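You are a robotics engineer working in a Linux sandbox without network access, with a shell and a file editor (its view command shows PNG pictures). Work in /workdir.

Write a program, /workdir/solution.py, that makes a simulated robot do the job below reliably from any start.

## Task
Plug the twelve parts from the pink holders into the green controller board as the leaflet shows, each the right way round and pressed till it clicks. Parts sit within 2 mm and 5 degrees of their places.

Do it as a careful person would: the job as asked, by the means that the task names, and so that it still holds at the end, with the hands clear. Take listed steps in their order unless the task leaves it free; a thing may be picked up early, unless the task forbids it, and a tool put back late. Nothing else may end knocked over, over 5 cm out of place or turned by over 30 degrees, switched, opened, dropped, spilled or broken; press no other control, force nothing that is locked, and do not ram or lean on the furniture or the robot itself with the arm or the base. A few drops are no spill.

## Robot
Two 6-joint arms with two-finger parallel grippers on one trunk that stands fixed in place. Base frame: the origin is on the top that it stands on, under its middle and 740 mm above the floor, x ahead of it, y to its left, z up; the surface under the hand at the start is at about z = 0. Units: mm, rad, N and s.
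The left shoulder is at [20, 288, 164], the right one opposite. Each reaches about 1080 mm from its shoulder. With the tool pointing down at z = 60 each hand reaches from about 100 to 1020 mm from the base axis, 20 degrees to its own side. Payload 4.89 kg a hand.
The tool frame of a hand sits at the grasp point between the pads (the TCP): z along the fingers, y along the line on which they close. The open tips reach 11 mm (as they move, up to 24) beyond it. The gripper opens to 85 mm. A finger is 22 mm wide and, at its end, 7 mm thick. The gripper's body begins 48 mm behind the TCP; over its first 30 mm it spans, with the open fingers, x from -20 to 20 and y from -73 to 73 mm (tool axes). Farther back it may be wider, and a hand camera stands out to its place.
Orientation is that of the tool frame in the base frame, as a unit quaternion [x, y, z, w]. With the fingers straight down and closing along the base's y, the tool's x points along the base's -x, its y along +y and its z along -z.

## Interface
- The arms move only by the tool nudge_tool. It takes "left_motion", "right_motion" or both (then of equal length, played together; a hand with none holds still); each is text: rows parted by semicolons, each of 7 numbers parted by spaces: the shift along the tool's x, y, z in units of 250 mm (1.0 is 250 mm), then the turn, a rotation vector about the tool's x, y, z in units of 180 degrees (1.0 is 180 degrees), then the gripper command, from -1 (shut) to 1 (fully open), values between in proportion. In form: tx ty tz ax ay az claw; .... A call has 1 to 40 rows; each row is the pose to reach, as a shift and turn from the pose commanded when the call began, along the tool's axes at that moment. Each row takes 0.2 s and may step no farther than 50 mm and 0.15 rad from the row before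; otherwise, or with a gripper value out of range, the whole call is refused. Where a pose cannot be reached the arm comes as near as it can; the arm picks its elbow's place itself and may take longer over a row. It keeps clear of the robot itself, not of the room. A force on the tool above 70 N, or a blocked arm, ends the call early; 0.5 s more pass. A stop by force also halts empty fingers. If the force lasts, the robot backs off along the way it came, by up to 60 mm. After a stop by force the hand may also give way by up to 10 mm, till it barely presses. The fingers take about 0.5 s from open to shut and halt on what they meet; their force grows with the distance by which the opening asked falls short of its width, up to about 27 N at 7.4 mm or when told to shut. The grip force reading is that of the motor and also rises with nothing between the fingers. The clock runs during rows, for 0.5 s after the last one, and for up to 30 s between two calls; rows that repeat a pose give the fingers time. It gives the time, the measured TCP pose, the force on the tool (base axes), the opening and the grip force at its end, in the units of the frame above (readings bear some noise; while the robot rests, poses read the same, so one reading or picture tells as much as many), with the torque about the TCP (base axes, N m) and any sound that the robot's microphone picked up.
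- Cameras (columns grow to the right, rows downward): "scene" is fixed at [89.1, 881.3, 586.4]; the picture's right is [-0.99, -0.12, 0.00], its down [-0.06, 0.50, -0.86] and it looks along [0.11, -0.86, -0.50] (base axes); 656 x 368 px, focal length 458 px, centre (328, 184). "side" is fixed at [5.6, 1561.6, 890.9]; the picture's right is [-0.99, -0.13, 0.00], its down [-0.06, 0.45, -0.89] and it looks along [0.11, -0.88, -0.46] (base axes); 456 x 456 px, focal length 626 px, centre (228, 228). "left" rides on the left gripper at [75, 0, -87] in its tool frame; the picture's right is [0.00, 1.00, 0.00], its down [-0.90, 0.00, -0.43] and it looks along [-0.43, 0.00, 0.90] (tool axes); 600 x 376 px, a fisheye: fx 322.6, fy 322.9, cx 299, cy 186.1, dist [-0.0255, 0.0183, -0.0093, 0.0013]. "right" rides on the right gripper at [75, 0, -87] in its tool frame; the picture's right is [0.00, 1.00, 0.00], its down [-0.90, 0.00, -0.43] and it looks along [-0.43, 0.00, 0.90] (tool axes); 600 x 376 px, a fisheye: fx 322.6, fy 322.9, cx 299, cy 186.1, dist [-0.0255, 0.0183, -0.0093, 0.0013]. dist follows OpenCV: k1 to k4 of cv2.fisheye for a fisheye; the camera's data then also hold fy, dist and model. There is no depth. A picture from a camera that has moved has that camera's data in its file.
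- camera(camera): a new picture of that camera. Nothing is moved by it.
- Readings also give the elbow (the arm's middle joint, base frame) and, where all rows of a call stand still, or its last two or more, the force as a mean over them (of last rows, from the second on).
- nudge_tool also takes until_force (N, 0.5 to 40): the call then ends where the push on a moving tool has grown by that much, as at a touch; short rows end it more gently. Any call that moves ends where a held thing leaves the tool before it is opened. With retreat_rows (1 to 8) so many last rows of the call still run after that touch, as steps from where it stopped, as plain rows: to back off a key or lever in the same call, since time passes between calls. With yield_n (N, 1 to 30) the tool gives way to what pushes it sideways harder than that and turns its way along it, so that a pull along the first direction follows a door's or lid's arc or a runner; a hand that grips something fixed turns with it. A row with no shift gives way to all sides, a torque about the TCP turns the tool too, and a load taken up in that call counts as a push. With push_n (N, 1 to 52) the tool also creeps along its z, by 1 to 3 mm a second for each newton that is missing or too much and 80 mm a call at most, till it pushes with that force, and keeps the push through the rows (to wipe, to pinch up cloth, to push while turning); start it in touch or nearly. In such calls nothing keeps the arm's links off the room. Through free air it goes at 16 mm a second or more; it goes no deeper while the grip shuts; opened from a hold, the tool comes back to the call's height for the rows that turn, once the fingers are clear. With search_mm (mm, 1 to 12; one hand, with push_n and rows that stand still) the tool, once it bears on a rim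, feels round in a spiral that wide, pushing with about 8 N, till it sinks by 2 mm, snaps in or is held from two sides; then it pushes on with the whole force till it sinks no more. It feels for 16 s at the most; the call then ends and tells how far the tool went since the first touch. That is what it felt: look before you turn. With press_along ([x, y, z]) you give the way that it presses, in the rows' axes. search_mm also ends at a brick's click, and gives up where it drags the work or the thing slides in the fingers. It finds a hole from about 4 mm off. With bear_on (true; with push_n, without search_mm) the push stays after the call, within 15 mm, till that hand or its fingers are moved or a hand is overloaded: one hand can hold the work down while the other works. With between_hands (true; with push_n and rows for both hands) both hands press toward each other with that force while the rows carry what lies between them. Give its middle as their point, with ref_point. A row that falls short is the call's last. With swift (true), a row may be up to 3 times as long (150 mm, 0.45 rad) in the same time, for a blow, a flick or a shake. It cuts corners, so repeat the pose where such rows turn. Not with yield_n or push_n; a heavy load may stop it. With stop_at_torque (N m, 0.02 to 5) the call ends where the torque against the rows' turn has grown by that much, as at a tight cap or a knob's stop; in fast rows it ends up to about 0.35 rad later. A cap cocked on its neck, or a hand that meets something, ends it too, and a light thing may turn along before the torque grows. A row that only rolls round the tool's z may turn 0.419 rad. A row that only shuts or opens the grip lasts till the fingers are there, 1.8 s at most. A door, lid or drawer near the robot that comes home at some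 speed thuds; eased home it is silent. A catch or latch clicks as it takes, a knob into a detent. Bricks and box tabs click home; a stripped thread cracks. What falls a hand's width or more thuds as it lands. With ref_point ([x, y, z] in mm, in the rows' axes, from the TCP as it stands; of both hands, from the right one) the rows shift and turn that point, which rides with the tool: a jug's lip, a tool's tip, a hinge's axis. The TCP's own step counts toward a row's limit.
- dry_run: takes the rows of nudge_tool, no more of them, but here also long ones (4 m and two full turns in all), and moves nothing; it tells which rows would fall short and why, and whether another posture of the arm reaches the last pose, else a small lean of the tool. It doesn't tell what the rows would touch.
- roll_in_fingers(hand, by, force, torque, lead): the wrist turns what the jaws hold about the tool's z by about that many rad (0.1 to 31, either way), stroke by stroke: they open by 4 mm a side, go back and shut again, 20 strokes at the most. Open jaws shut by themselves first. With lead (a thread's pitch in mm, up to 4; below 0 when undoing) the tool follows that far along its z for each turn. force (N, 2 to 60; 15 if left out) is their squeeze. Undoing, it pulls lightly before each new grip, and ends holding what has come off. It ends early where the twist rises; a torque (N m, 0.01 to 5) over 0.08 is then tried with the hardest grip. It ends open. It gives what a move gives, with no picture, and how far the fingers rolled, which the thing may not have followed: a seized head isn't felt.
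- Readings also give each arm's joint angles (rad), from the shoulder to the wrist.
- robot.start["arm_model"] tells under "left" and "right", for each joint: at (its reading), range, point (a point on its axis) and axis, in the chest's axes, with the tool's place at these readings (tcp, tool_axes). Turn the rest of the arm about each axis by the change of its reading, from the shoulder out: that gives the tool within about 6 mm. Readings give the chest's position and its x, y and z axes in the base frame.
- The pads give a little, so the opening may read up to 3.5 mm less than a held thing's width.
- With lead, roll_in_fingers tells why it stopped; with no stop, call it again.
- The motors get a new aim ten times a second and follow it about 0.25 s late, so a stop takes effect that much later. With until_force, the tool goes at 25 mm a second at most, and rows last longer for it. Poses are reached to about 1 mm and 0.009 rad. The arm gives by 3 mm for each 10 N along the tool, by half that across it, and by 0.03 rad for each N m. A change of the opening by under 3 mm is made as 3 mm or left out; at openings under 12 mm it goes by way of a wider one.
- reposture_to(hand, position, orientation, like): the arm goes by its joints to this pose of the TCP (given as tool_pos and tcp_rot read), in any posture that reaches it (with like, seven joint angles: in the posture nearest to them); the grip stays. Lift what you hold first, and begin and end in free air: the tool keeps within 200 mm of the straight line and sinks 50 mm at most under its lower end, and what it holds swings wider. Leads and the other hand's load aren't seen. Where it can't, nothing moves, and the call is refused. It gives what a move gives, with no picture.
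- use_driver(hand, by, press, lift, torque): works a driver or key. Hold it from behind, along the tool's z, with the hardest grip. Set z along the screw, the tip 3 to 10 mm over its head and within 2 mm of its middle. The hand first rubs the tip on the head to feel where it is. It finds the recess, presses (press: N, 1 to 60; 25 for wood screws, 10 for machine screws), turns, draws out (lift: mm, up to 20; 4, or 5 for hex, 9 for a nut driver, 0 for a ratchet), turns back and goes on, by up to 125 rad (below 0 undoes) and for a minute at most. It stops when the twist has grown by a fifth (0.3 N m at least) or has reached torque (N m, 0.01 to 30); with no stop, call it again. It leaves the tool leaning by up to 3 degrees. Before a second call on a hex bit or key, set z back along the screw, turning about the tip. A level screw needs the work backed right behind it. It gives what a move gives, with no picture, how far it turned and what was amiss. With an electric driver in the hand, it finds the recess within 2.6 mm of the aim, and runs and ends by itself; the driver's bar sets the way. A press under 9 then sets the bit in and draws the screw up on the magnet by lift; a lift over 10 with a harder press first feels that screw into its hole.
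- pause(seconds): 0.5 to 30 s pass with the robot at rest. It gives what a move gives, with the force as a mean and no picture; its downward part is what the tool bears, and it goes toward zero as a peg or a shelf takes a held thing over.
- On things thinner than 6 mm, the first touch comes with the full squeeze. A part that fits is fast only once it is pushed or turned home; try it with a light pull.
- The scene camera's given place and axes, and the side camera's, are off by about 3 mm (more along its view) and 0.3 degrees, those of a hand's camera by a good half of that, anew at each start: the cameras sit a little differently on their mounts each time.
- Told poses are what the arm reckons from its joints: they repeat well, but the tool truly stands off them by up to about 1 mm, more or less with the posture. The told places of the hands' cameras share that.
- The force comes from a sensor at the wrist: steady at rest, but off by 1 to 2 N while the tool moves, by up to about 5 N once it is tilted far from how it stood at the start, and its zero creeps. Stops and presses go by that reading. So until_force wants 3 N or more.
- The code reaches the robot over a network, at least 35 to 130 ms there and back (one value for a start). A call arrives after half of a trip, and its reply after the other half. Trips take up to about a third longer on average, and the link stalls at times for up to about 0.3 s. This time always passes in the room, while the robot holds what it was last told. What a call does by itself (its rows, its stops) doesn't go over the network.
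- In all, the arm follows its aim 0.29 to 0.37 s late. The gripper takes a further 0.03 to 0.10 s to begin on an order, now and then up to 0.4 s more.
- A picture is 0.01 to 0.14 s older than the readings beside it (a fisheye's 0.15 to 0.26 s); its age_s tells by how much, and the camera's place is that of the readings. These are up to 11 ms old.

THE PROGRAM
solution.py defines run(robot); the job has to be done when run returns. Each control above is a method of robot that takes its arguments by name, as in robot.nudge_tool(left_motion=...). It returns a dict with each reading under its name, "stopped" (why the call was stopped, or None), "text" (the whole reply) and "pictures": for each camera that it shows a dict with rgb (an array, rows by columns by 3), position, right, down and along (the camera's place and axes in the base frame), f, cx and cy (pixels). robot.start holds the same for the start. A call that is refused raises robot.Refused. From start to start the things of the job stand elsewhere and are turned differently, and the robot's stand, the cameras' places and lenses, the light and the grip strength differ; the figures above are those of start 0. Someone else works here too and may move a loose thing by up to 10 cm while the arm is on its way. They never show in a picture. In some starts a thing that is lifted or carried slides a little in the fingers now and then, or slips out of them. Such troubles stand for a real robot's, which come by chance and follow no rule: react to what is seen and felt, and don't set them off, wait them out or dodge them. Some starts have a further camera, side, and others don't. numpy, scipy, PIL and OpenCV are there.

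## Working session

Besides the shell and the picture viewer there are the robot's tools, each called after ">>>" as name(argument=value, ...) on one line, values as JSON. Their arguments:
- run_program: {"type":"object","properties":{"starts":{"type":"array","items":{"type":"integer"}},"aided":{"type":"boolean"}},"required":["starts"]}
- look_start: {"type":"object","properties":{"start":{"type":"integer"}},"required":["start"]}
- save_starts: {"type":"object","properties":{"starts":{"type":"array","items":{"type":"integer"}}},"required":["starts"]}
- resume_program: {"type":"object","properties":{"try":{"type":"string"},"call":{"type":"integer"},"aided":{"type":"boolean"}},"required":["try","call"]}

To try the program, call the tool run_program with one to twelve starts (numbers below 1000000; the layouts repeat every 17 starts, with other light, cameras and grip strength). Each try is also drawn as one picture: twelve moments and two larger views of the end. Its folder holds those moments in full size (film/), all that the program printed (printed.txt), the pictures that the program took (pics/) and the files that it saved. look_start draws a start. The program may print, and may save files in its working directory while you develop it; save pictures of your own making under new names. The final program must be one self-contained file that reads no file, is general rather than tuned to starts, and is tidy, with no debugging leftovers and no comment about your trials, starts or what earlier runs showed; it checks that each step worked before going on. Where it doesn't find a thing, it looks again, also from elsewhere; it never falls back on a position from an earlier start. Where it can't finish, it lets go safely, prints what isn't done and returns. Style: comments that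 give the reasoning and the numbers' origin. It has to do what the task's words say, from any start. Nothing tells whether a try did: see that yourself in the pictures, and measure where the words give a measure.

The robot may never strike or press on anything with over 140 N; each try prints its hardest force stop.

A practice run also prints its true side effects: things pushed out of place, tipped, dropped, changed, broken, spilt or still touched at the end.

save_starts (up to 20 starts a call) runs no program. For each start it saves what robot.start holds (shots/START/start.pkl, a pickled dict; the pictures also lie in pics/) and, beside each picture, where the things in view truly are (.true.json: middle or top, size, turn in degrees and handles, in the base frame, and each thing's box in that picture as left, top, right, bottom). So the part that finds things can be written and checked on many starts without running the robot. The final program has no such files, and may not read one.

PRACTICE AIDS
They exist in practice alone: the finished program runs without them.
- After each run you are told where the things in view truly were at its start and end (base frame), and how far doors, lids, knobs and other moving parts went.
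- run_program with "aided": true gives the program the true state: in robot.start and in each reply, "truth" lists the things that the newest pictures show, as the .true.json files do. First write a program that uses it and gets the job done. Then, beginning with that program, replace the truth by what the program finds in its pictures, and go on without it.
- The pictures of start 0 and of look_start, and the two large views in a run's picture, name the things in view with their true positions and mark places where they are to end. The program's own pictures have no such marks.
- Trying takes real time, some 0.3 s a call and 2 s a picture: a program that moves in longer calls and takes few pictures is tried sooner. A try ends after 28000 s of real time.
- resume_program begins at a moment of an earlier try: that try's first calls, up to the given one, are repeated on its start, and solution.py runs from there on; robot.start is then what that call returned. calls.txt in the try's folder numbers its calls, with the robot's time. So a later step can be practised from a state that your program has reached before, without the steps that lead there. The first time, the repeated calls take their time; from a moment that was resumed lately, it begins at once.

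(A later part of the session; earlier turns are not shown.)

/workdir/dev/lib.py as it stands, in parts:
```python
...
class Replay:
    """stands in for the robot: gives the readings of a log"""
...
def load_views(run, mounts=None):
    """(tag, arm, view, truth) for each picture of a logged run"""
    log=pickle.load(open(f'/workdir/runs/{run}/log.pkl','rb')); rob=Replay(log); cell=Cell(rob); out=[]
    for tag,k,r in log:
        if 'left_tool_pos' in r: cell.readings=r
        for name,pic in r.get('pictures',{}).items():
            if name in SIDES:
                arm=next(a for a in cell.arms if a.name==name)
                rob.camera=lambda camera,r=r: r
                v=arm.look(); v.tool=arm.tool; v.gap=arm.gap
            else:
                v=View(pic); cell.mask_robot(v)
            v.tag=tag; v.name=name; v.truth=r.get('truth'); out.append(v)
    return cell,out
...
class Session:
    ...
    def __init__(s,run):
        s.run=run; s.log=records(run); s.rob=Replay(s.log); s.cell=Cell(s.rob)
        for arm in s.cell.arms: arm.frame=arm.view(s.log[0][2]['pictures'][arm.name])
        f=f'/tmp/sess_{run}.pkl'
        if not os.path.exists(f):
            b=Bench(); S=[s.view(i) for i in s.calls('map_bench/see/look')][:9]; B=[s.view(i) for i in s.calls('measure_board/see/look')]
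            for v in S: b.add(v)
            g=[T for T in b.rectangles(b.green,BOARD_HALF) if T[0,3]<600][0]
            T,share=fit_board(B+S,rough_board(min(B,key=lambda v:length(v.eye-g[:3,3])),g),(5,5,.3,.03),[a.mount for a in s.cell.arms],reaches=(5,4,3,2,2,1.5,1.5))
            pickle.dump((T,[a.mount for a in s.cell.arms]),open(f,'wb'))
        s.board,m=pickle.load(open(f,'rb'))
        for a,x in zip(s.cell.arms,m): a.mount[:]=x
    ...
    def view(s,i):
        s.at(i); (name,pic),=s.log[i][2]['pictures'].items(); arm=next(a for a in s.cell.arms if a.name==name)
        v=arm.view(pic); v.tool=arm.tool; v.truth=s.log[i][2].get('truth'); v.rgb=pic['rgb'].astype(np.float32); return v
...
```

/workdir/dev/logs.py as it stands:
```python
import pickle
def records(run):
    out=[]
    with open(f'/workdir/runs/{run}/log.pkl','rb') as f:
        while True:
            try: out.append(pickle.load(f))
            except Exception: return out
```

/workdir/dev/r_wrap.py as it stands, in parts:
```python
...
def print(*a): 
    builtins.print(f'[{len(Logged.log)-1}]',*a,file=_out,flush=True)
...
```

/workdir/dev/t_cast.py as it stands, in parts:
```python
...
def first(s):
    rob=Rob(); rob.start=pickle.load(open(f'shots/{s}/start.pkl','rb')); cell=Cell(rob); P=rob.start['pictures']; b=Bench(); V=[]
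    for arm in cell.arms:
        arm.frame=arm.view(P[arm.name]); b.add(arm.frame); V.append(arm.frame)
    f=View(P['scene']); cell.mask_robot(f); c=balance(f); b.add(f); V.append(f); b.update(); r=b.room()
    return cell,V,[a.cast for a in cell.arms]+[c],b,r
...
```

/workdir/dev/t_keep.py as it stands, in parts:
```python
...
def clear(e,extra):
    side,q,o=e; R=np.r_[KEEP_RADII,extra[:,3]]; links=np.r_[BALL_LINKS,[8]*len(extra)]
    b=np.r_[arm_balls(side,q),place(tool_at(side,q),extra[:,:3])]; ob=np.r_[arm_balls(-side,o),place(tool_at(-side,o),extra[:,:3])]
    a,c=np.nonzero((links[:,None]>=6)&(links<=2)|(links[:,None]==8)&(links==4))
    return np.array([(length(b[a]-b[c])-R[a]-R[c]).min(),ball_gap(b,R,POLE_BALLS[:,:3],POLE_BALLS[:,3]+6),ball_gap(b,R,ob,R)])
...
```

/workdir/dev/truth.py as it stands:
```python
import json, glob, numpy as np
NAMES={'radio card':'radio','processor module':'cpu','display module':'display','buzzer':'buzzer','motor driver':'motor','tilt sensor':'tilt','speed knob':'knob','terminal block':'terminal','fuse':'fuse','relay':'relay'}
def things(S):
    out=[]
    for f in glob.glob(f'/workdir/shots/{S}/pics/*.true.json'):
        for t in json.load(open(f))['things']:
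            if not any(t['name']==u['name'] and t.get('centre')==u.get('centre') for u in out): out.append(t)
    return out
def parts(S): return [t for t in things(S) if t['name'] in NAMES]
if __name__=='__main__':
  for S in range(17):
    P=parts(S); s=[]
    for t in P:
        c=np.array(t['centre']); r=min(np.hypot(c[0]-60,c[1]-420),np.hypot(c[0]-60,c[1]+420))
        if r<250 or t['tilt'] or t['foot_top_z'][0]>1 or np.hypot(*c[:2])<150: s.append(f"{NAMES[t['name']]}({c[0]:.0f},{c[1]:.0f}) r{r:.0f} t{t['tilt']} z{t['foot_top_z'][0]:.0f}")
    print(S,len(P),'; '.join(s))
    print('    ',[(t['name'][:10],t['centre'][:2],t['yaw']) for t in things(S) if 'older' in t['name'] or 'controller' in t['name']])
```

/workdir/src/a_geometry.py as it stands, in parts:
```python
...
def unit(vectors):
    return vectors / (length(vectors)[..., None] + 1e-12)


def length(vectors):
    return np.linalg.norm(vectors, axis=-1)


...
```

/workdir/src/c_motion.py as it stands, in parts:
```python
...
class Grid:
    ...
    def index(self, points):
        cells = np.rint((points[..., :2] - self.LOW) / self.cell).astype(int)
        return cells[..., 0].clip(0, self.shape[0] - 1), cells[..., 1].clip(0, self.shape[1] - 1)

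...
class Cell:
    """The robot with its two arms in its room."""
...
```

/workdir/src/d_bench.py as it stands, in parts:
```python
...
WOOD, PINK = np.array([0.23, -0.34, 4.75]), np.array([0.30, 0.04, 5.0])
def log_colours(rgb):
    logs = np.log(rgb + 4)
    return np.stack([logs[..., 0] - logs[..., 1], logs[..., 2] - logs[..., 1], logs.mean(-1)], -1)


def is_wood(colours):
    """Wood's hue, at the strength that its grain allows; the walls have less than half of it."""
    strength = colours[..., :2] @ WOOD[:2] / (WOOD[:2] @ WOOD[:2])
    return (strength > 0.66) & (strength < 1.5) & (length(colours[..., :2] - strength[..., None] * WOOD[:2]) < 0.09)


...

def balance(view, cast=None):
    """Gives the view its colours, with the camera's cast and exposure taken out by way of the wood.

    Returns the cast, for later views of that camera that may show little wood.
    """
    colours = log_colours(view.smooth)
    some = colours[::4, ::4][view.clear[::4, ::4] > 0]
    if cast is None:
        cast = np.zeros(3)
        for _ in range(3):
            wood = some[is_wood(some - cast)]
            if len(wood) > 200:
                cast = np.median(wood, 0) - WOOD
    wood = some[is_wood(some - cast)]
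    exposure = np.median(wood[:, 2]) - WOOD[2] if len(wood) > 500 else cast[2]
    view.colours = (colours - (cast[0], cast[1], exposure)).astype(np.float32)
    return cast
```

View /workdir/v/hue.png

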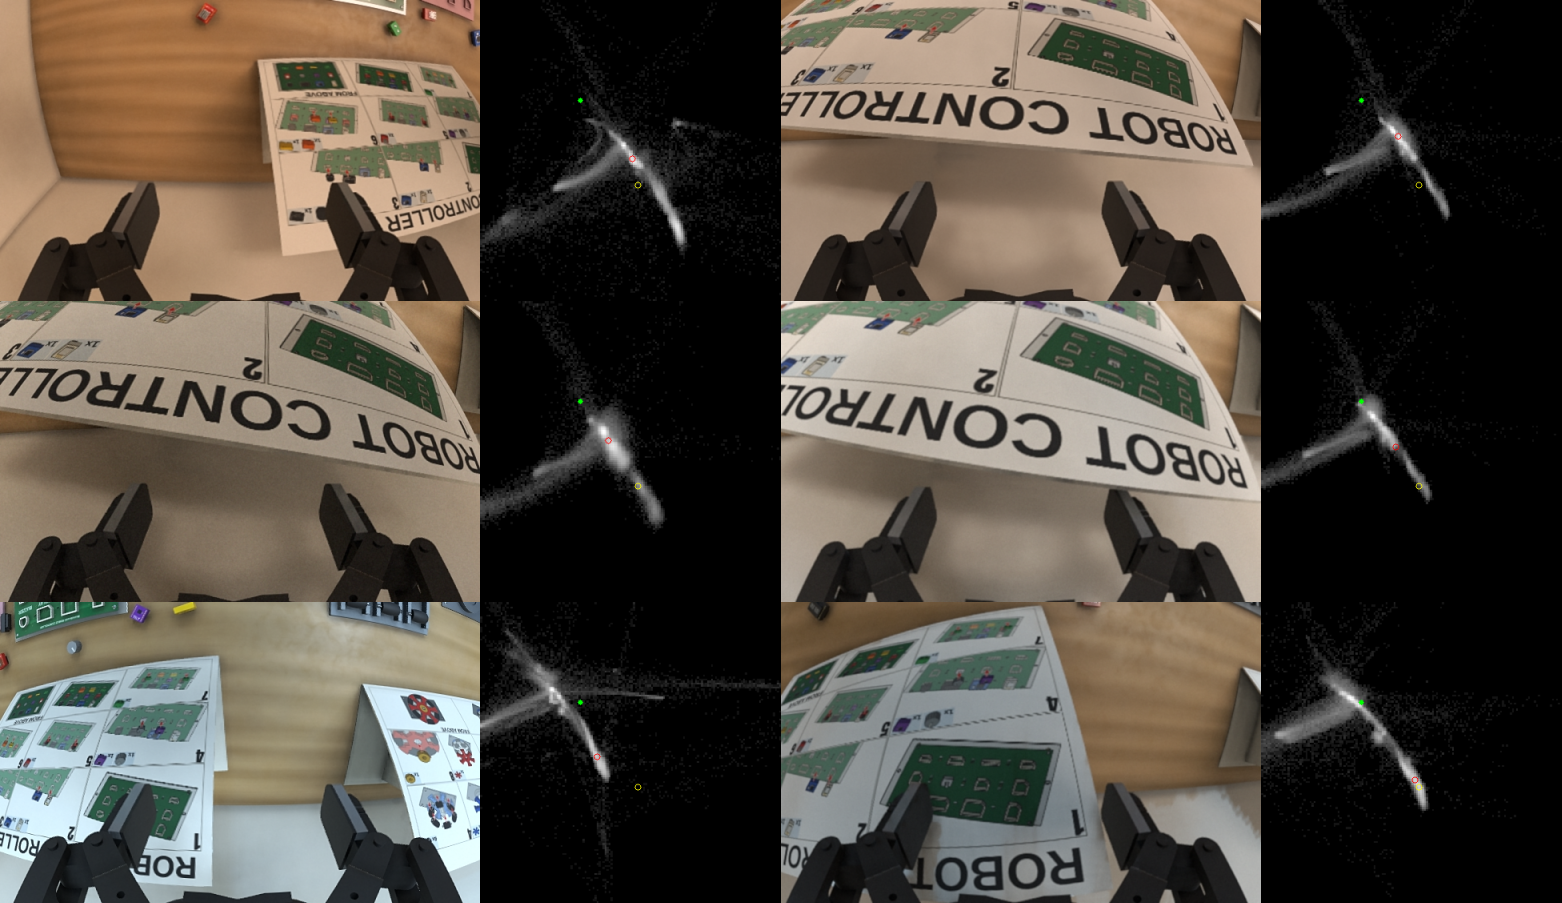

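```bash
cd /workdir; cat > dev/t_hue2.py <<'EOF'
from lib import *
from t_cast import first
out=[]
for s in sorted(map(int,os.listdir('shots'))):
    cell,V,C,b,r=first(s)
    for v,c,n in zip(V,C,'LRS'):
        out.append((s,n,log_colours(v.smooth)[::4,::4][v.clear[::4,::4]>0].astype(np.float32),c))
pickle.dump(out,open('/tmp/hues.pkl','wb'))
EOF
time python dev/t_hue2.py; cat > dev/t_hue3.py <<'EOF'
from lib import *
D=pickle.load(open('/tmp/hues.pkl','rb'))
u=unit(WOOD[:2]); n=np.array([-u[1],u[0]])
R=[]
for s,name,some,c in D:
    w,a=some[:,:2]@u,some[:,:2]@n
    ok=(np.abs(a-np.median(a))<0.1)&(some[:,2]>3.6)
    ref=(WOOD+c)[:2]@u
    R.append((s,'LRS'.index(name),*(np.percentile(w[ok],[3,10,90,95,98,99,99.5])-ref),np.median(a)-(WOOD+c)[:2]@n,is_wood(some-c).mean(),*c))
R=np.array(R)
for k in range(3):
    r=R[R[:,1]==k]; print('LRS'[k]); print(np.percentile(r[:,2:],[0,5,25,50,75,95,100],axis=0))
print(R[(R[:,6]>.13)|(R[:,6]<.04)|(R[:,2]>-.24)|(R[:,10]<.1)])
EOF
python dev/t_hue3.py
```

```text
L
[[-0.49 -0.47 -0.03  0.    0.03  0.04  0.05 -0.03  0.13 -0.16 -0.1  -0.58]
 [-0.47 -0.41  0.01  0.02  0.04  0.05  0.06 -0.02  0.19 -0.06 -0.06 -0.3 ]
 [-0.41 -0.37  0.02  0.04  0.05  0.06  0.07 -0.01  0.26 -0.03 -0.03 -0.16]
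 [-0.38 -0.35  0.03  0.05  0.06  0.07  0.08 -0.    0.34  0.   -0.   -0.08]
 [-0.35 -0.33  0.04  0.05  0.07  0.08  0.09  0.    0.41  0.03  0.03  0.01]
 [-0.3  -0.29  0.05  0.07  0.09  0.1   0.11  0.01  0.54  0.05  0.09  0.2 ]
 [-0.06 -0.04  0.09  0.21  0.29  0.33  0.35  0.01  0.89  0.11  0.19  0.23]]
R
[[-0.45 -0.43 -0.1   0.    0.02  0.03  0.04 -0.01  0.1  -0.06 -0.13 -0.53]
 [-0.42 -0.4   0.    0.02  0.03  0.04  0.04 -0.    0.2  -0.03 -0.1  -0.44]
 [-0.4  -0.38  0.02  0.03  0.04  0.04  0.05  0.    0.34  0.   -0.06 -0.31]
 [-0.39 -0.37  0.02  0.03  0.04  0.05  0.05  0.    0.4   0.02 -0.04 -0.24]
 [-0.37 -0.33  0.02  0.04  0.05  0.05  0.06  0.    0.44  0.04 -0.01 -0.13]
 [-0.32 -0.29  0.03  0.04  0.06  0.07  0.08  0.01  0.53  0.07  0.04  0.04]
 [-0.08 -0.06  0.34  0.35  0.36  0.37  0.38  0.01  0.55  0.14  0.11  0.23]]
S
[[-0.48 -0.44 -0.04  0.01  0.03  0.04  0.04 -0.01  0.13 -0.07 -0.12 -0.68]
 [-0.46 -0.41 -0.    0.02  0.03  0.04  0.05 -0.01  0.19 -0.04 -0.09 -0.45]
 [-0.42 -0.38  0.01  0.02  0.04  0.05  0.05 -0.    0.25  0.   -0.06 -0.34]
 [-0.4  -0.37  0.02  0.03  0.04  0.05  0.06  0.    0.31  0.02 -0.03 -0.25]
 [-0.38 -0.35  0.02  0.03  0.05  0.06  0.07  0.    0.37  0.03 -0.   -0.16]
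 [-0.37 -0.33  0.03  0.05  0.07  0.08  0.09  0.01  0.47  0.07  0.04 -0.05]
 [-0.36 -0.29  0.07  0.09  0.1   0.11  0.13  0.01  0.57  0.1   0.05  0.03]]
[[  0.     1.    -0.31 ...   0.     0.04  -0.12]
 [  0.     2.    -0.4  ...  -0.07   0.05  -0.24]
 [  1.     1.    -0.42 ...   0.01  -0.05  -0.29]
 ...
 [373.     2.    -0.38 ...   0.01  -0.03  -0.19]
 [375.     1.    -0.42 ...   0.03  -0.03  -0.28]
 [375.     2.    -0.43 ...   0.07  -0.06  -0.25]]
real	0m38.416s
user	0m39.170s
sys	0m1.518s
```

```bash
cd /workdir; python - <<'EOF'
import re
s=open('src/d_bench.py').read()
old=s[s.index('def balance(view, cast=None):'):]
new='''def find_cast(colours):
    """A camera's colour cast, from a picture with paper or wall and, most likely, some wood in it.

    All three lie along one line of hues. The wood takes up the last 0.13 at the line's warm end, however
    little of it shows, and its middle is at least 0.3 from the cold end.
    """
    along = unit(WOOD[:2])
    warmth, tint = colours[:, :2] @ along, colours[:, :2] @ (-along[1], along[0])
    on_line = (np.abs(tint - np.median(tint)) < 0.1) & (colours[:, 2] > np.median(colours[:, 2]) - 1)
    cold, warm = np.percentile(warmth[on_line], (3, 99))
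    wood = np.median(colours[on_line & (warmth > warm - 0.13)], 0)
    return wood - WOOD + np.r_[along, 0] * max(cold + 0.3 - wood[:2] @ along, 0)


def balance(view, cast=None):
    """Gives the view its colours, with the camera's cast and exposure taken out by way of the wood.

    Returns the cast, for later views of that camera that may show little wood.
    """
    colours = log_colours(view.smooth)
    some = colours[::4, ::4][view.clear[::4, ::4] > 0]
    cast = find_cast(some) if cast is None else cast
    wood = some[is_wood(some - cast)]
    exposure = np.median(wood[:, 2]) - WOOD[2] if len(wood) > 500 else cast[2]
    view.colours = (colours - (cast[0], cast[1], exposure)).astype(np.float32)
    return cast
'''
s=s.replace(old,new); open('src/d_bench.py','w').write(s)
EOF
cat > dev/t_hue4.py <<'EOF'
from lib import *
D=pickle.load(open('/tmp/hues.pkl','rb'))
E=np.array([(s,'LRS'.index(n),*(find_cast(some)-c),*find_cast(some)) for s,n,some,c in D])
for k in range(3): print(np.percentile(E[E[:,1]==k][:,2:],[0,5,50,95,100],axis=0))
print(E[length(E[:,2:4])>.03])
for run in sorted(glob.glob('runs/02[456]_*')):
    run=run[5:]; log=records(run); rob=Replay(log); cell=Cell(rob); line=run
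    for arm in cell.arms:
        cell.readings=log[0][2]; arm.frame=arm.view(log[0][2]['pictures'][arm.name]); far=[];near=[]
        for i,(n,k,r) in enumerate(log[:260]):
            if 'look' in n and k.get('camera')==arm.name:
                cell.readings=next(r for n,k,r in log[i::-1] if 'left_tool_pos' in r); v=arm.view(r['pictures'][arm.name])
                some=v.colours[::4,::4][v.clear[::4,::4]>0]; w=some[is_wood(some)]
                if len(w)>.4*len(some): (far if 'map_bench' in n else near).append(np.median(w,0)[:2]-WOOD[:2])
        line+=f' | {arm.name[0]} {arm.cast[:2]} far {len(far)} {np.mean(far,0)} {np.std(far,0)} near {len(near)} {np.mean(near,0)} {np.std(near,0)}'
    print(line)
EOF
python -W ignore dev/t_hue4.py
```

```text
[[ 0.   -0.23 -0.22 -0.16 -0.1  -0.59]
 [ 0.   -0.03 -0.12 -0.04 -0.08 -0.37]
 [ 0.01 -0.01 -0.03  0.01 -0.02 -0.11]
 [ 0.02 -0.   -0.    0.05  0.05  0.14]
 [ 0.16 -0.    0.34  0.11  0.11  0.19]]
[[ 0.   -0.27 -0.36 -0.06 -0.16 -0.54]
 [ 0.   -0.02 -0.05 -0.02 -0.1  -0.46]
 [ 0.   -0.   -0.01  0.02 -0.04 -0.26]
 [ 0.01 -0.    0.    0.08  0.02  0.03]
 [ 0.18 -0.    0.    0.15  0.05  0.09]]
[[ 0.   -0.05 -0.08 -0.07 -0.12 -0.69]
 [ 0.   -0.01 -0.04 -0.03 -0.09 -0.45]
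 [ 0.   -0.   -0.    0.02 -0.04 -0.25]
 [ 0.01 -0.    0.    0.07  0.03 -0.05]
 [ 0.03 -0.    0.01  0.1   0.05  0.04]]
[[  0.     0.     0.02  -0.03  -0.1   -0.01   0.05  -0.09]
 [  3.     0.     0.02  -0.03  -0.05   0.04  -0.03   0.04]
 [  6.     0.     0.02  -0.03  -0.08  -0.04  -0.04  -0.12]
 [  9.     0.     0.02  -0.05  -0.06   0.03  -0.04   0.17]
 [ 14.     0.     0.01  -0.03  -0.05  -0.05   0.01   0.15]
 [114.     1.     0.18  -0.27  -0.36   0.15  -0.16  -0.13]
 [302.     0.     0.16  -0.23  -0.22   0.04  -0.05  -0.16]
 [304.     0.     0.02  -0.03  -0.09  -0.03  -0.03   0.11]
 [306.     0.     0.13  -0.21  -0.2    0.05  -0.02   0.04]
 [310.     1.     0.01  -0.03  -0.05   0.04  -0.02  -0.24]
 [313.     2.     0.03  -0.05  -0.08   0.03  -0.07  -0.13]
 [317.     0.     0.02  -0.03  -0.12   0.02  -0.09  -0.1 ]
 [319.     0.     0.02  -0.03  -0.05   0.1   -0.07  -0.1 ]
 [323.     0.     0.02  -0.03  -0.11   0.01  -0.06  -0.04]
 [326.     0.     0.02  -0.03  -0.06  -0.    -0.03  -0.05]
 [333.     0.     0.02  -0.03  -0.19  -0.01   0.02  -0.29]
 [336.     0.     0.02  -0.04  -0.14  -0.02   0.01  -0.2 ]
 [340.     0.     0.02  -0.03  -0.14   0.03  -0.03  -0.12]
 [343.     0.     0.01  -0.03  -0.07   0.     0.02  -0.27]
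 [353.     0.     0.08  -0.11   0.34  -0.02   0.05   0.18]
 [355.     0.     0.01  -0.03  -0.09   0.01  -0.08  -0.28]]
024_start102 | l [-0.09  0.11] far 6 [ 0.01 -0.01] [0.01 0.02] near 17 [ 0.01 -0.01] [0.01 0.02] | r [-0.01  0.03] far 2 [-0.    0.01] [0. 0.] near 14 [-0.01  0.02] [0.01 0.01]
024_start103 | l [ 0.05 -0.04] far 8 [-0.01  0.01] [0.01 0.01] near 24 [-0.01  0.01] [0.02 0.02] | r [ 0.05 -0.04] far 0 nan nan near 5 [-0.02  0.03] [0.02 0.02]
024_start104 | l [0.01 0.04] far 4 [-0.01  0.03] [0.01 0.01] near 1 [-0.02  0.03] [0. 0.] | r [-0.    0.05] far 4 [-0.    0.01] [0.   0.01] near 46 [-0.01  0.02] [0.01 0.02]
024_start105 | l [-0.02 -0.  ] far 9 [ 0. -0.] [0.01 0.02] near 25 [-0.    0.01] [0.01 0.02] | r [-0.02 -0.03] far 0 nan nan near 11 [-0.01  0.03] [0.02 0.03]
024_start106 | l [-0.03  0.02] far 8 [-0.    0.01] [0.01 0.01] near 15 [-0.  0.] [0.01 0.02] | r [-0.06 -0.  ] far 1 [-0.01  0.02] [0. 0.] near 20 [-0.02  0.04] [0.01 0.02]
024_start107 | l [ 0.03 -0.01] far 8 [-0.01  0.01] [0.01 0.01] near 23 [-0.01  0.01] [0.01 0.01] | r [ 0.04 -0.05] far 1 [-0.01  0.  ] [0. 0.] near 22 [-0.02  0.02] [0.01 0.02]
025_start108 | l [-0.   -0.01] far 1 [ 0.01 -0.02] [0. 0.] near 17 [0. 0.] [0.01 0.02] | r [ 0.01 -0.04] far 7 [-0.01  0.02] [0.01 0.02] near 18 [-0.01  0.04] [0.01 0.02]
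025_start109 | l [-0.05  0.01] far 8 [-0.02  0.01] [0.01 0.02] near 8 [-0.02  0.02] [0.01 0.02] | r [-0.03 -0.02] far 1 [-0.01  0.01] [0. 0.] near 22 [-0.02  0.04] [0.02 0.02]
025_start110 | l [-0.02  0.01] far 5 [-0.01  0.01] [0.01 0.01] near 16 [-0.  0.] [0.01 0.02] | r [ 0.03 -0.05] far 3 [-0.01  0.02] [0.01 0.01] near 12 [-0.01  0.03] [0.01 0.02]
025_start111 | l [0.01 0.02] far 5 [-0.01 -0.01] [0.01 0.02] near 9 [-0.01 -0.01] [0.01 0.02] | r [ 0.05 -0.04] far 3 [-0.01  0.01] [0.01 0.01] near 18 [-0.01  0.02] [0.01 0.02]
025_start112 | l [ 0.08 -0.05] far 7 [ 0.   -0.01] [0.01 0.02] near 13 [ 0. -0.] [0.01 0.02] | r [-0.   -0.03] far 0 nan nan near 20 [-0.01  0.03] [0.01 0.02]
025_start113 | l [-0.01 -0.  ] far 6 [-0.  0.] [0.01 0.01] near 16 [ 0. -0.] [0.02 0.03] | r [ 0.02 -0.02] far 2 [-0.02  0.02] [0.   0.01] near 11 [-0.02  0.01] [0.01 0.02]
026_start114 | l [ 0.03 -0.05] far 25 [-0.01  0.  ] [0.02 0.02] near 27 [-0.02  0.02] [0.01 0.03] | r [ 0.15 -0.16] far 20 [-0.02  0.03] [0.01 0.01] near 5 [-0.02  0.04] [0.01 0.02]
026_start115 | l [0.01 0.04] far 5 [-0.   -0.01] [0.01 0.02] near 14 [ 0.01 -0.02] [0.01 0.02] | r [-0.01  0.01] far 3 [ 0. -0.] [0.01 0.02] near 27 [-0. -0.] [0.01 0.02]
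026_start116 | l [ 0.08 -0.07] far 20 [-0.01  0.01] [0.01 0.02] near 11 [-0.01  0.02] [0.01 0.03] | r [ 0.03 -0.1 ] far 2 [-0.01  0.03] [0.   0.01] near 29 [-0.01  0.03] [0.01 0.02]
026_start117 | l [0.02 0.01] far 17 [-0.01  0.01] [0.01 0.01] near 13 [-0.01  0.  ] [0.01 0.02] | r [ 0.02 -0.04] far 0 nan nan near 11 [-0.02  0.03] [0.01 0.01]
026_start118 | l [ 0.02 -0.04] far 6 [-0. -0.] [0.01 0.02] near 20 [-0.    0.01] [0.02 0.03] | r [-0.03 -0.  ] far 2 [-0.    0.01] [0. 0.] near 17 [-0.01  0.02] [0.01 0.01]
026_start119 | l [ 0.02 -0.02] far 5 [-0. -0.] [0.01 0.02] near 19 [ 0.   -0.02] [0.01 0.02] | r [ 0.02 -0.07] far 2 [-0.  0.] [0. 0.] near 16 [-0.01  0.02] [0.01 0.02]
```

```bash
cd /workdir; python - <<'EOF'
s=open('src/d_bench.py').read()
old='''    wood = some[is_wood(some - cast)]
    exposure = np.median(wood[:, 2]) - WOOD[2] if len(wood) > 500 else cast[2]
'''
new='''    wood = some[is_wood(some - cast)]
    if len(wood) > len(some) / 2:      # views full of wood tell it best, and their mean evens out grain and shade
        cast = 0.7 * cast + 0.3 * (np.median(wood, 0) - WOOD)
    exposure = np.median(wood[:, 2]) - WOOD[2] if len(wood) > 500 else cast[2]
'''
assert old in s; s=s.replace(old,new).replace('takes up the last 0.13 at','takes up the last 0.15 at').replace('warm - 0.13','warm - 0.15'); open('src/d_bench.py','w').write(s)
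EOF
python dev/t_cast.py | sed 's/!!!.*//' | awk '{print $1,$2,$3,$4}' | awk '{a[$1]=a[$1]" "$2":"$3"/"$4} END{for(k in a) print k,a[k]}' | sort -n; python -W ignore dev/t_hue4.py | tail -18 | cut -c1-200 | head -8
```

```text
0  0:690.0/-592.0 17:690.0/-588.0 34:690.0/-600.0 306:698.0/-600.0 323:694.0/-592.0 340:694.0/-592.0 357:694.0/-596.0 374:690.0/-588.0
1  1:742.0/-692.0 18:742.0/-692.0 307:742.0/-688.0 324:742.0/-688.0 341:742.0/-696.0 358:742.0/-692.0 375:738.0/-688.0
2  2:742.0/-1100.0 19:746.0/-1096.0 36:754.0/-1092.0 308:738.0/-1092.0 325:742.0/-1092.0 342:738.0/-1092.0 359:742.0/-1092.0 376:746.0/-1096.0
3  3:738.0/-700.0 309:742.0/-692.0 326:738.0/-692.0 343:742.0/-692.0 360:742.0/-692.0 377:742.0/-688.0
4  4:742.0/-688.0 310:742.0/-700.0 327:742.0/-688.0 344:742.0/-696.0 361:742.0/-692.0 378:742.0/-692.0
5  5:742.0/-596.0 311:738.0/-588.0 328:742.0/-592.0 345:742.0/-596.0 362:738.0/-592.0
6  6:742.0/-796.0 312:746.0/-796.0 329:746.0/-804.0 346:742.0/-792.0 363:742.0/-792.0
7  7:738.0/-692.0 313:742.0/-684.0 330:742.0/-696.0 347:738.0/-688.0 364:738.0/-684.0
8  8:690.0/-640.0 314:694.0/-644.0 331:690.0/-644.0 348:690.0/-644.0 365:694.0/-644.0
9  9:690.0/-636.0 315:694.0/-656.0 332:694.0/-644.0 349:694.0/-640.0 366:690.0/-640.0
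10  10:738.0/-592.0 316:742.0/-592.0 333:746.0/-592.0 350:742.0/-592.0 367:742.0/-600.0
11  11:690.0/-560.0 300:690.0/-548.0 317:690.0/-544.0 334:690.0/-540.0 351:694.0/-544.0 368:690.0/-540.0
12  12:742.0/-600.0 114:738.0/-588.0 301:742.0/-596.0 318:738.0/-592.0 335:746.0/-592.0 352:742.0/-592.0 369:742.0/-596.0
13  13:690.0/-644.0 302:690.0/-644.0 319:690.0/-648.0 336:690.0/-644.0 353:686.0/-644.0 370:690.0/-640.0
14  14:742.0/-692.0 303:746.0/-700.0 320:742.0/-692.0 337:742.0/-696.0 354:738.0/-688.0 371:746.0/-708.0
15  15:742.0/-592.0 304:742.0/-592.0 321:742.0/-592.0 338:746.0/-600.0 355:742.0/-588.0 372:742.0/-592.0
16  16:742.0/-640.0 305:738.0/-640.0 322:742.0/-644.0 339:738.0/-644.0 356:742.0/-640.0 373:742.0/-640.0
024_start102 | l [-0.08  0.09] far 6 [ 0.01 -0.01] [0.01 0.02] near 17 [ 0. -0.] [0.01 0.02] | r [-0.02  0.05] far 2 [-0.  0.] [0. 0.] near 15 [-0.    0.01] [0.01 0.02]
024_start103 | l [ 0.03 -0.01] far 8 [-0. -0.] [0.01 0.01] near 25 [-0.  0.] [0.01 0.02] | r [ 0.03 -0.01] far 0 nan nan near 6 [-0.01  0.02] [0.02 0.03]
024_start104 | l [-0.    0.07] far 4 [-0.01  0.02] [0.   0.01] near 1 [-0.01  0.01] [0. 0.] | r [-0.02  0.08] far 4 [-0.  0.] [0.   0.01] near 46 [-0.  0.] [0.01 0.02]
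024_start105 | l [-0.03  0.03] far 9 [ 0.   -0.01] [0.01 0.02] near 25 [-0.    0.01] [0.01 0.02] | r [-0.04 -0.01] far 0 nan nan near 12 [-0.    0.01] [0.01 0.03]
024_start106 | l [-0.03  0.03] far 8 [ 0. -0.] [0.01 0.01] near 15 [-0. -0.] [0.01 0.01] | r [-0.08  0.04] far 1 [-0.01  0.01] [0. 0.] near 20 [-0.    0.01] [0.01 0.03]
024_start107 | l [ 0.03 -0.01] far 8 [ 0. -0.] [0.01 0.01] near 23 [ 0. -0.] [0.01 0.01] | r [ 0.02 -0.01] far 1 [-0.01  0.  ] [0. 0.] near 22 [-0.01  0.01] [0.01 0.02]
025_start108 | l [-0.01 -0.  ] far 1 [ 0.01 -0.02] [0. 0.] near 17 [-0.  0.] [0.01 0.02] | r [-0.01  0.02] far 7 [-0.    0.01] [0.01 0.02] near 19 [-0.    0.01] [0.01 0.03]
025_start109 | l [-0.07  0.04] far 8 [-0.  0.] [0.01 0.01] near 9 [-0.    0.01] [0.01 0.02] | r [-0.06  0.04] far 1 [-0.    0.01] [0. 0.] near 24 [-0.    0.01] [0.02 0.02]
```

```bash
cd /workdir; cat dev/t_slips.py; cat dev/t_route.py; cat src/b_body.py; grep -h STOPPED runs/02[456]_*/out.txt | sed 's/^\[[0-9]*\] *//' | sed 's/[0-9.]\+/N/g' | cut -c1-130 | sort | uniq -c | sort -rn | head -20
```

```text
from lib import *
for d in sorted(glob.glob('runs/02[0-9]_*/log.pkl')):
    run=d.split('/')[1]; log=records(run); lines=open(f'runs/{run}/out.txt').read().split('\n')
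    for i,(n,k,r) in enumerate(log):
        if 'held thing left' in (r.get('stopped') or ''):
            side='left' if 'left_motion' in k else 'right'; p=np.array(r[side+'_tool_pos'])
            g=max(j for j in range(i) if 'pick/set_opening' in log[j][0]); p0=np.array(log[g][2][side+'_tool_pos'])
            num=lambda l:int(m[1]) if (m:=re.match(r'\[(\d+)\]',l)) else -1
            kind=[l for l in lines if 0<num(l)<i and 'examine' in l][-1].split()[2]
            mv=[l for l in lines if 0<num(l)<i and ' move ' in l][-1]
            after=[l for l in lines if num(l)>i and f'examine {kind}' in l and float(l.split(' c ')[1].split()[0])>.25]
            q=np.array(re.search(r'\[([^\]]*)\] yaw',after[0])[1].split(),float) if after else p*np.nan
            print(run,i,kind,n[-28:],'plugs' if 'True' in mv else 'set','from',p0.round(),'at',p.round(),'t %.1f'%(r['time_s']-log[g][2]['time_s']),'goal',mv[mv.rindex('['):],'lands',q.round(),'rolled %.0f'%length((q-p)[:2]),r.get('heard') or '')
from lib import *
# replans every logged go_joints from its start to its end, and reports the worst clearances on the way
for run in sys.argv[1:]:
    S=Session(run); b=Bench()
    for i in [i for i in S.calls('map_bench/see/look') if i<42]: b.add(S.view(i))
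    b.board=S.board; b.update(); sc=Scene(S.cell); sc.bench=b; sc.board=S.board; S.cell.room=b.room(); sc.map_heights()
    calls=S.calls('go_joints'); worst=[]; fails=0; t0=time.time(); vias=[]
    for i in calls:
        if i<42 or (i-1 in calls and S.log[i-1][1].keys()==S.log[i][1].keys()): continue
        j=i
        while j+1 in calls and S.log[j+1][1].keys()==S.log[i][1].keys(): j+=1
        arm=next(a for a in S.cell.arms if a.name+'_motion' in S.log[i][1]); S.at(j); goal=arm.joints; S.at(i-1)
        try: way=[arm.joints]+arm.route(goal)
        except Trouble: print(i,'no route',arm.air_clearances(np.array([arm.joints,goal])).round()); continue
        q=np.concatenate([np.linspace(a,c,60) for a,c in zip(way,way[1:])]); c=arm.air_clearances(q); worst.append(c.min(0)); vias.append(len(way)-2)
        if 'carry' in S.log[i][0]:
            z=tool_at(arm.side,q)[:,:3,3]; print('   carry',i,'vias',len(way)-2,'max z',z[:,2].max().round(),'min x',z[:,0].min().round(),'len',length(np.diff(z,axis=0)).sum().round(),length(z[0]-z[-1]).round())
    print(run,len(worst),np.min(worst,0),np.bincount(vias),time.time()-t0)


# ---------------------------------------------------------------- the robot's body

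SIDES = {'left': 1, 'right': -1}
# From arm_model: where the arms stand, their link lengths, and the offsets of the wrist.
SHOULDER = np.array([60.0, 420.0, 164.0])
UPPER_ARM, FOREARM, WRIST_ASIDE, WRIST_AHEAD, WRIST_TO_TCP = 425.0, 392.0, 134.0, 100.0, 242.0
# The joints' ranges, narrowed to keep the hand from going behind the pole and the wrist off the column, and to
# keep off the straight elbow and the straight wrist, where rows of tool poses no longer determine the joints.
JOINT_RANGE = np.array([[-2.2, 1.85], [-1.6, 1.9], [0.3, 2.75], [-1.1, 4.7], [0.4, 2.74], [-3.0, 3.0]])
CAMERA = pose(turn('y', rad(-25.5)) @ turn('z', rad(90)), (75, 0, -87))      # in the tool frame


def arm_frames(side, joints):
    """The tool's poses, and the arm's shoulder, elbow, forearm end and sideways direction."""
    q = np.moveaxis(np.asarray(joints, float), -1, 0)
    heading = turn('z', -side * q[0])
    ahead, inward = heading[..., 0], -side * heading[..., 1]

    def link(reach, angle):
        return reach * (ahead * np.sin(angle)[..., None] + UP * np.cos(angle)[..., None])

    pitch = q[1] + q[2] - q[3]
    shoulder = SHOULDER * (1, side, 1) + 0 * ahead
    elbow = shoulder + link(UPPER_ARM, q[1])
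    end = elbow + link(FOREARM, q[1] + q[2])
    wrist = end + WRIST_ASIDE * inward + link(WRIST_AHEAD, pitch + np.pi / 2)
    axes = heading @ turn('y', pitch) @ turn('x', side * (q[4] - np.pi / 2)) @ turn('z', side * q[5]) @ DOWN
    return pose(axes, wrist + WRIST_TO_TCP * axes[..., 2]), shoulder, elbow, end, inward


def tool_at(side, joints):
    return arm_frames(side, joints)[0]


def joints_for(side, tools):
    """Joint angles for tool poses in the posture that the arms start in; NaN where out of reach."""
    wrist = tools[..., :3, 3] - WRIST_TO_TCP * tools[..., :3, 2] - SHOULDER * (1, side, 1)
    radius = np.hypot(wrist[..., 0], wrist[..., 1])
    with np.errstate(invalid='ignore', divide='ignore'):
        heading = np.arctan2(wrist[..., 1], wrist[..., 0]) + side * np.arcsin(WRIST_ASIDE / radius)
        m = turn('z', -heading) @ tools[..., :3, :3] @ DOWN
        pitch = np.arctan2(m[..., 0, 2], m[..., 2, 2])
        x = np.sqrt(radius ** 2 - WRIST_ASIDE ** 2) - WRIST_AHEAD * np.cos(pitch)
        z = wrist[..., 2] + WRIST_AHEAD * np.sin(pitch)
        elbow = np.arccos((x * x + z * z - UPPER_ARM ** 2 - FOREARM ** 2) / (2 * UPPER_ARM * FOREARM))
        lift = np.arctan2(x, z) - np.arctan2(FOREARM * np.sin(elbow), UPPER_ARM + FOREARM * np.cos(elbow))
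        return np.stack([wrap(-side * heading), lift, elbow, wrap(lift + elbow - pitch, 1.8),
                         np.pi / 2 - side * np.arcsin(m[..., 1, 2].clip(-1, 1)),
                         side * np.arctan2(m[..., 1, 0], m[..., 1, 1])], -1)


# Balls that cover the hand (tool frame: x, y, z, radius): body, finger links, fingers both shut and open, camera,
# and the box opposite it.
HAND_BALLS = np.array([[0, 0, -150, 44], [0, 0, -118, 44], [0, 0, -82, 42], [0, 48, -72, 27], [0, -48, -72, 27],
                       [0, 28, -35, 26], [0, -28, -35, 26], [0, 0, 2, 22], [0, 46, -14, 24], [0, -46, -14, 24],
                       [80, 0, -98, 22], [52, 0, -112, 16], [-38, 0, -99, 30]], float)
# Balls per link and their radius: column, shoulder, upper arm, elbow, forearm, three wrist links.
LINK_BALLS = ((5, 68), (4, 62), (9, 53), (4, 58), (10, 41), (5, 42), (4, 42), (3, 42))
BALL_RADII = np.concatenate([np.full(count, radius) for count, radius in LINK_BALLS] + [HAND_BALLS[:, 3]])
BALL_LINKS = np.concatenate([np.full(count, i) for i, (count, _) in enumerate(LINK_BALLS)] + [[8] * len(HAND_BALLS)])
# Between its own parts the robot keeps more room than their shapes need; dry_run shows by how much.
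KEEP_RADII = BALL_RADII + np.r_[24, 28, 18, 18, 16, 22, 22, 30, 10, 38, 24, 12, 10, 10, 6, 6, 10, 20, 20, 24, 34, 60,
                                4, 4, 4, 4, 4, 5, 7, 10, 15, 23, [3] * 12, 0, 3, 4, 7, 7, 16, 16, -10, 14, 14, 0, 2, -3]
# Links that can meet within one arm: wrist and hand against column to upper arm, and hand against forearm.
OWN_PAIRS = np.nonzero((BALL_LINKS[:, None] >= 6) & (BALL_LINKS <= 2) | (BALL_LINKS[:, None] == 8) & (BALL_LINKS == 4))
# The pole between the arms: foot, bracket, the shaft that leans back, and the camera head on top of it.
POLE_BALLS = np.array([[-10, 0, 20, 56], [-10, 0, 60, 52]] + [[x, 0, 100, 36] for x in (-80, -40, 0, 25, 45)]
                      + [[-10 - 0.24 * z, 0, 100 + z, 28] for z in range(0, 900, 30)] + [[-145, 0, 870, 80]], float)


def arm_balls(side, joints):
    tool, shoulder, elbow, end, inward = arm_frames(side, joints)
    along = tool[..., :3, 2]
    wrist = tool[..., :3, 3] - WRIST_TO_TCP * along
    links = ((shoulder - 155 * UP, shoulder + 20 * UP), (shoulder + 45 * inward, shoulder + 158 * inward),
             (0.9 * shoulder + 0.1 * elbow + 138 * inward, 0.1 * shoulder + 0.9 * elbow + 138 * inward),
             (elbow + 27 * inward, elbow + 150 * inward), (0.9 * elbow + 0.1 * end + 7 * inward, end + 7 * inward),
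             (end - 13 * inward, end + 127 * inward), (1.1 * (end + WRIST_ASIDE * inward) - 0.1 * wrist, wrist),
             (wrist - 20 * along, wrist + 60 * along))
    balls = [np.linspace(a, b, count, axis=-2) for (a, b), (count, _) in zip(links, LINK_BALLS)]
    return np.concatenate(balls + [place(tool, HAND_BALLS[:, :3])], -2)


def tip_reach(gap):
    """How far the fingertips stand beyond the TCP: they swing on links 57 mm long (11 mm open, 24.5 shut)."""
    return np.sqrt(57.1 ** 2 - (gap / 2 - 4.9) ** 2) - 32.4


def finger_blocks(gap):
    """Corners of convex blocks that cover the fingers and their links, in the tool frame."""
    tip, half = tip_reach(gap), gap / 2
    outlines = ((11, [(half, tip), (half + 7.5, tip), (half + 14, tip - 34), (half, tip - 38)]),
                (14, [(half + 1, tip - 38), (half + 14, tip - 33), (half + 32, tip - 47), (half + 32, tip - 58),
                      (half + 1, tip - 52)]),
                (20, [(half + 1, tip - 42), (half + 32, tip - 52), (70, -70), (70, -95), (5, -80)]))
    return [np.array([(x, sign * y, z) for x in (-width, width) for y, z in outline], float)
            for sign in (-1, 1) for width, outline in outlines] + [box((-38, -38, -100), (38, 38, -88))]


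def hand_points(gap):
    """Points on the hand's surface, 4 mm apart on the fingertips and coarser further back."""
    tip, half = tip_reach(gap), gap / 2
    points = [(x, sign * (half + out), tip - back) for sign in (-1, 1) for x in np.linspace(-11, 11, 7)
              for out, back in ((0, 0), (3.7, 0), (7.5, 0))]
    points += [(x, sign * (half + out), tip - back) for sign in (-1, 1) for x in (-11, 0, 11)
               for back in (4, 9, 15, 22, 29, 36) for out in (0, 7.5 + 0.19 * back)]
    points += [(x, sign * (half + out), tip - back) for sign in (-1, 1) for x in (-17, 0, 17)
               for out, back in ((2, 45), (22, 41), (32, 48), (16, 58), (32, 60))]
    points += [(x, y, z) for x in (-20, 20) for y in np.linspace(-70, 70, 9) for z in (-55, -75, -92)]
    points += [(38 * np.cos(a), 38 * np.sin(a), z) for a in np.arange(12) * np.pi / 6 for z in (-72, -100, -130)]
    points += [(x, y, z) for y in (-15, 0, 15) for x, z in ((62, -92), (87, -80), (98, -103), (-54, -79), (-54, -120))]
    return np.array(points, float)
     62 STOPPED stopped in row N (right hand): the arm was blocked (forearm on something outside); the commanded pose is now the measured 
     29 STOPPED stopped in row N (right hand): the arm was blocked; the commanded pose is now the measured one
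     23 STOPPED stopped in row N (right hand): the force on the tool passed its limit at N N (the readings are from after the stop); the c
     15 STOPPED stopped in row N (left hand): the force on the tool passed its limit at N N (the readings are from after the stop); the co
     12 STOPPED stopped in row N (right hand): the held thing left the tool; the commanded pose is now the measured one
     12 STOPPED stopped in row N (left hand): the held thing left the tool; the commanded pose is now the measured one
      2 STOPPED stopped in row N (right hand): the arm was blocked (hand on something outside); the commanded pose is now the measured one
      1 STOPPED stopped in row N (left hand): the arm was blocked; the commanded pose is now the measured one
```

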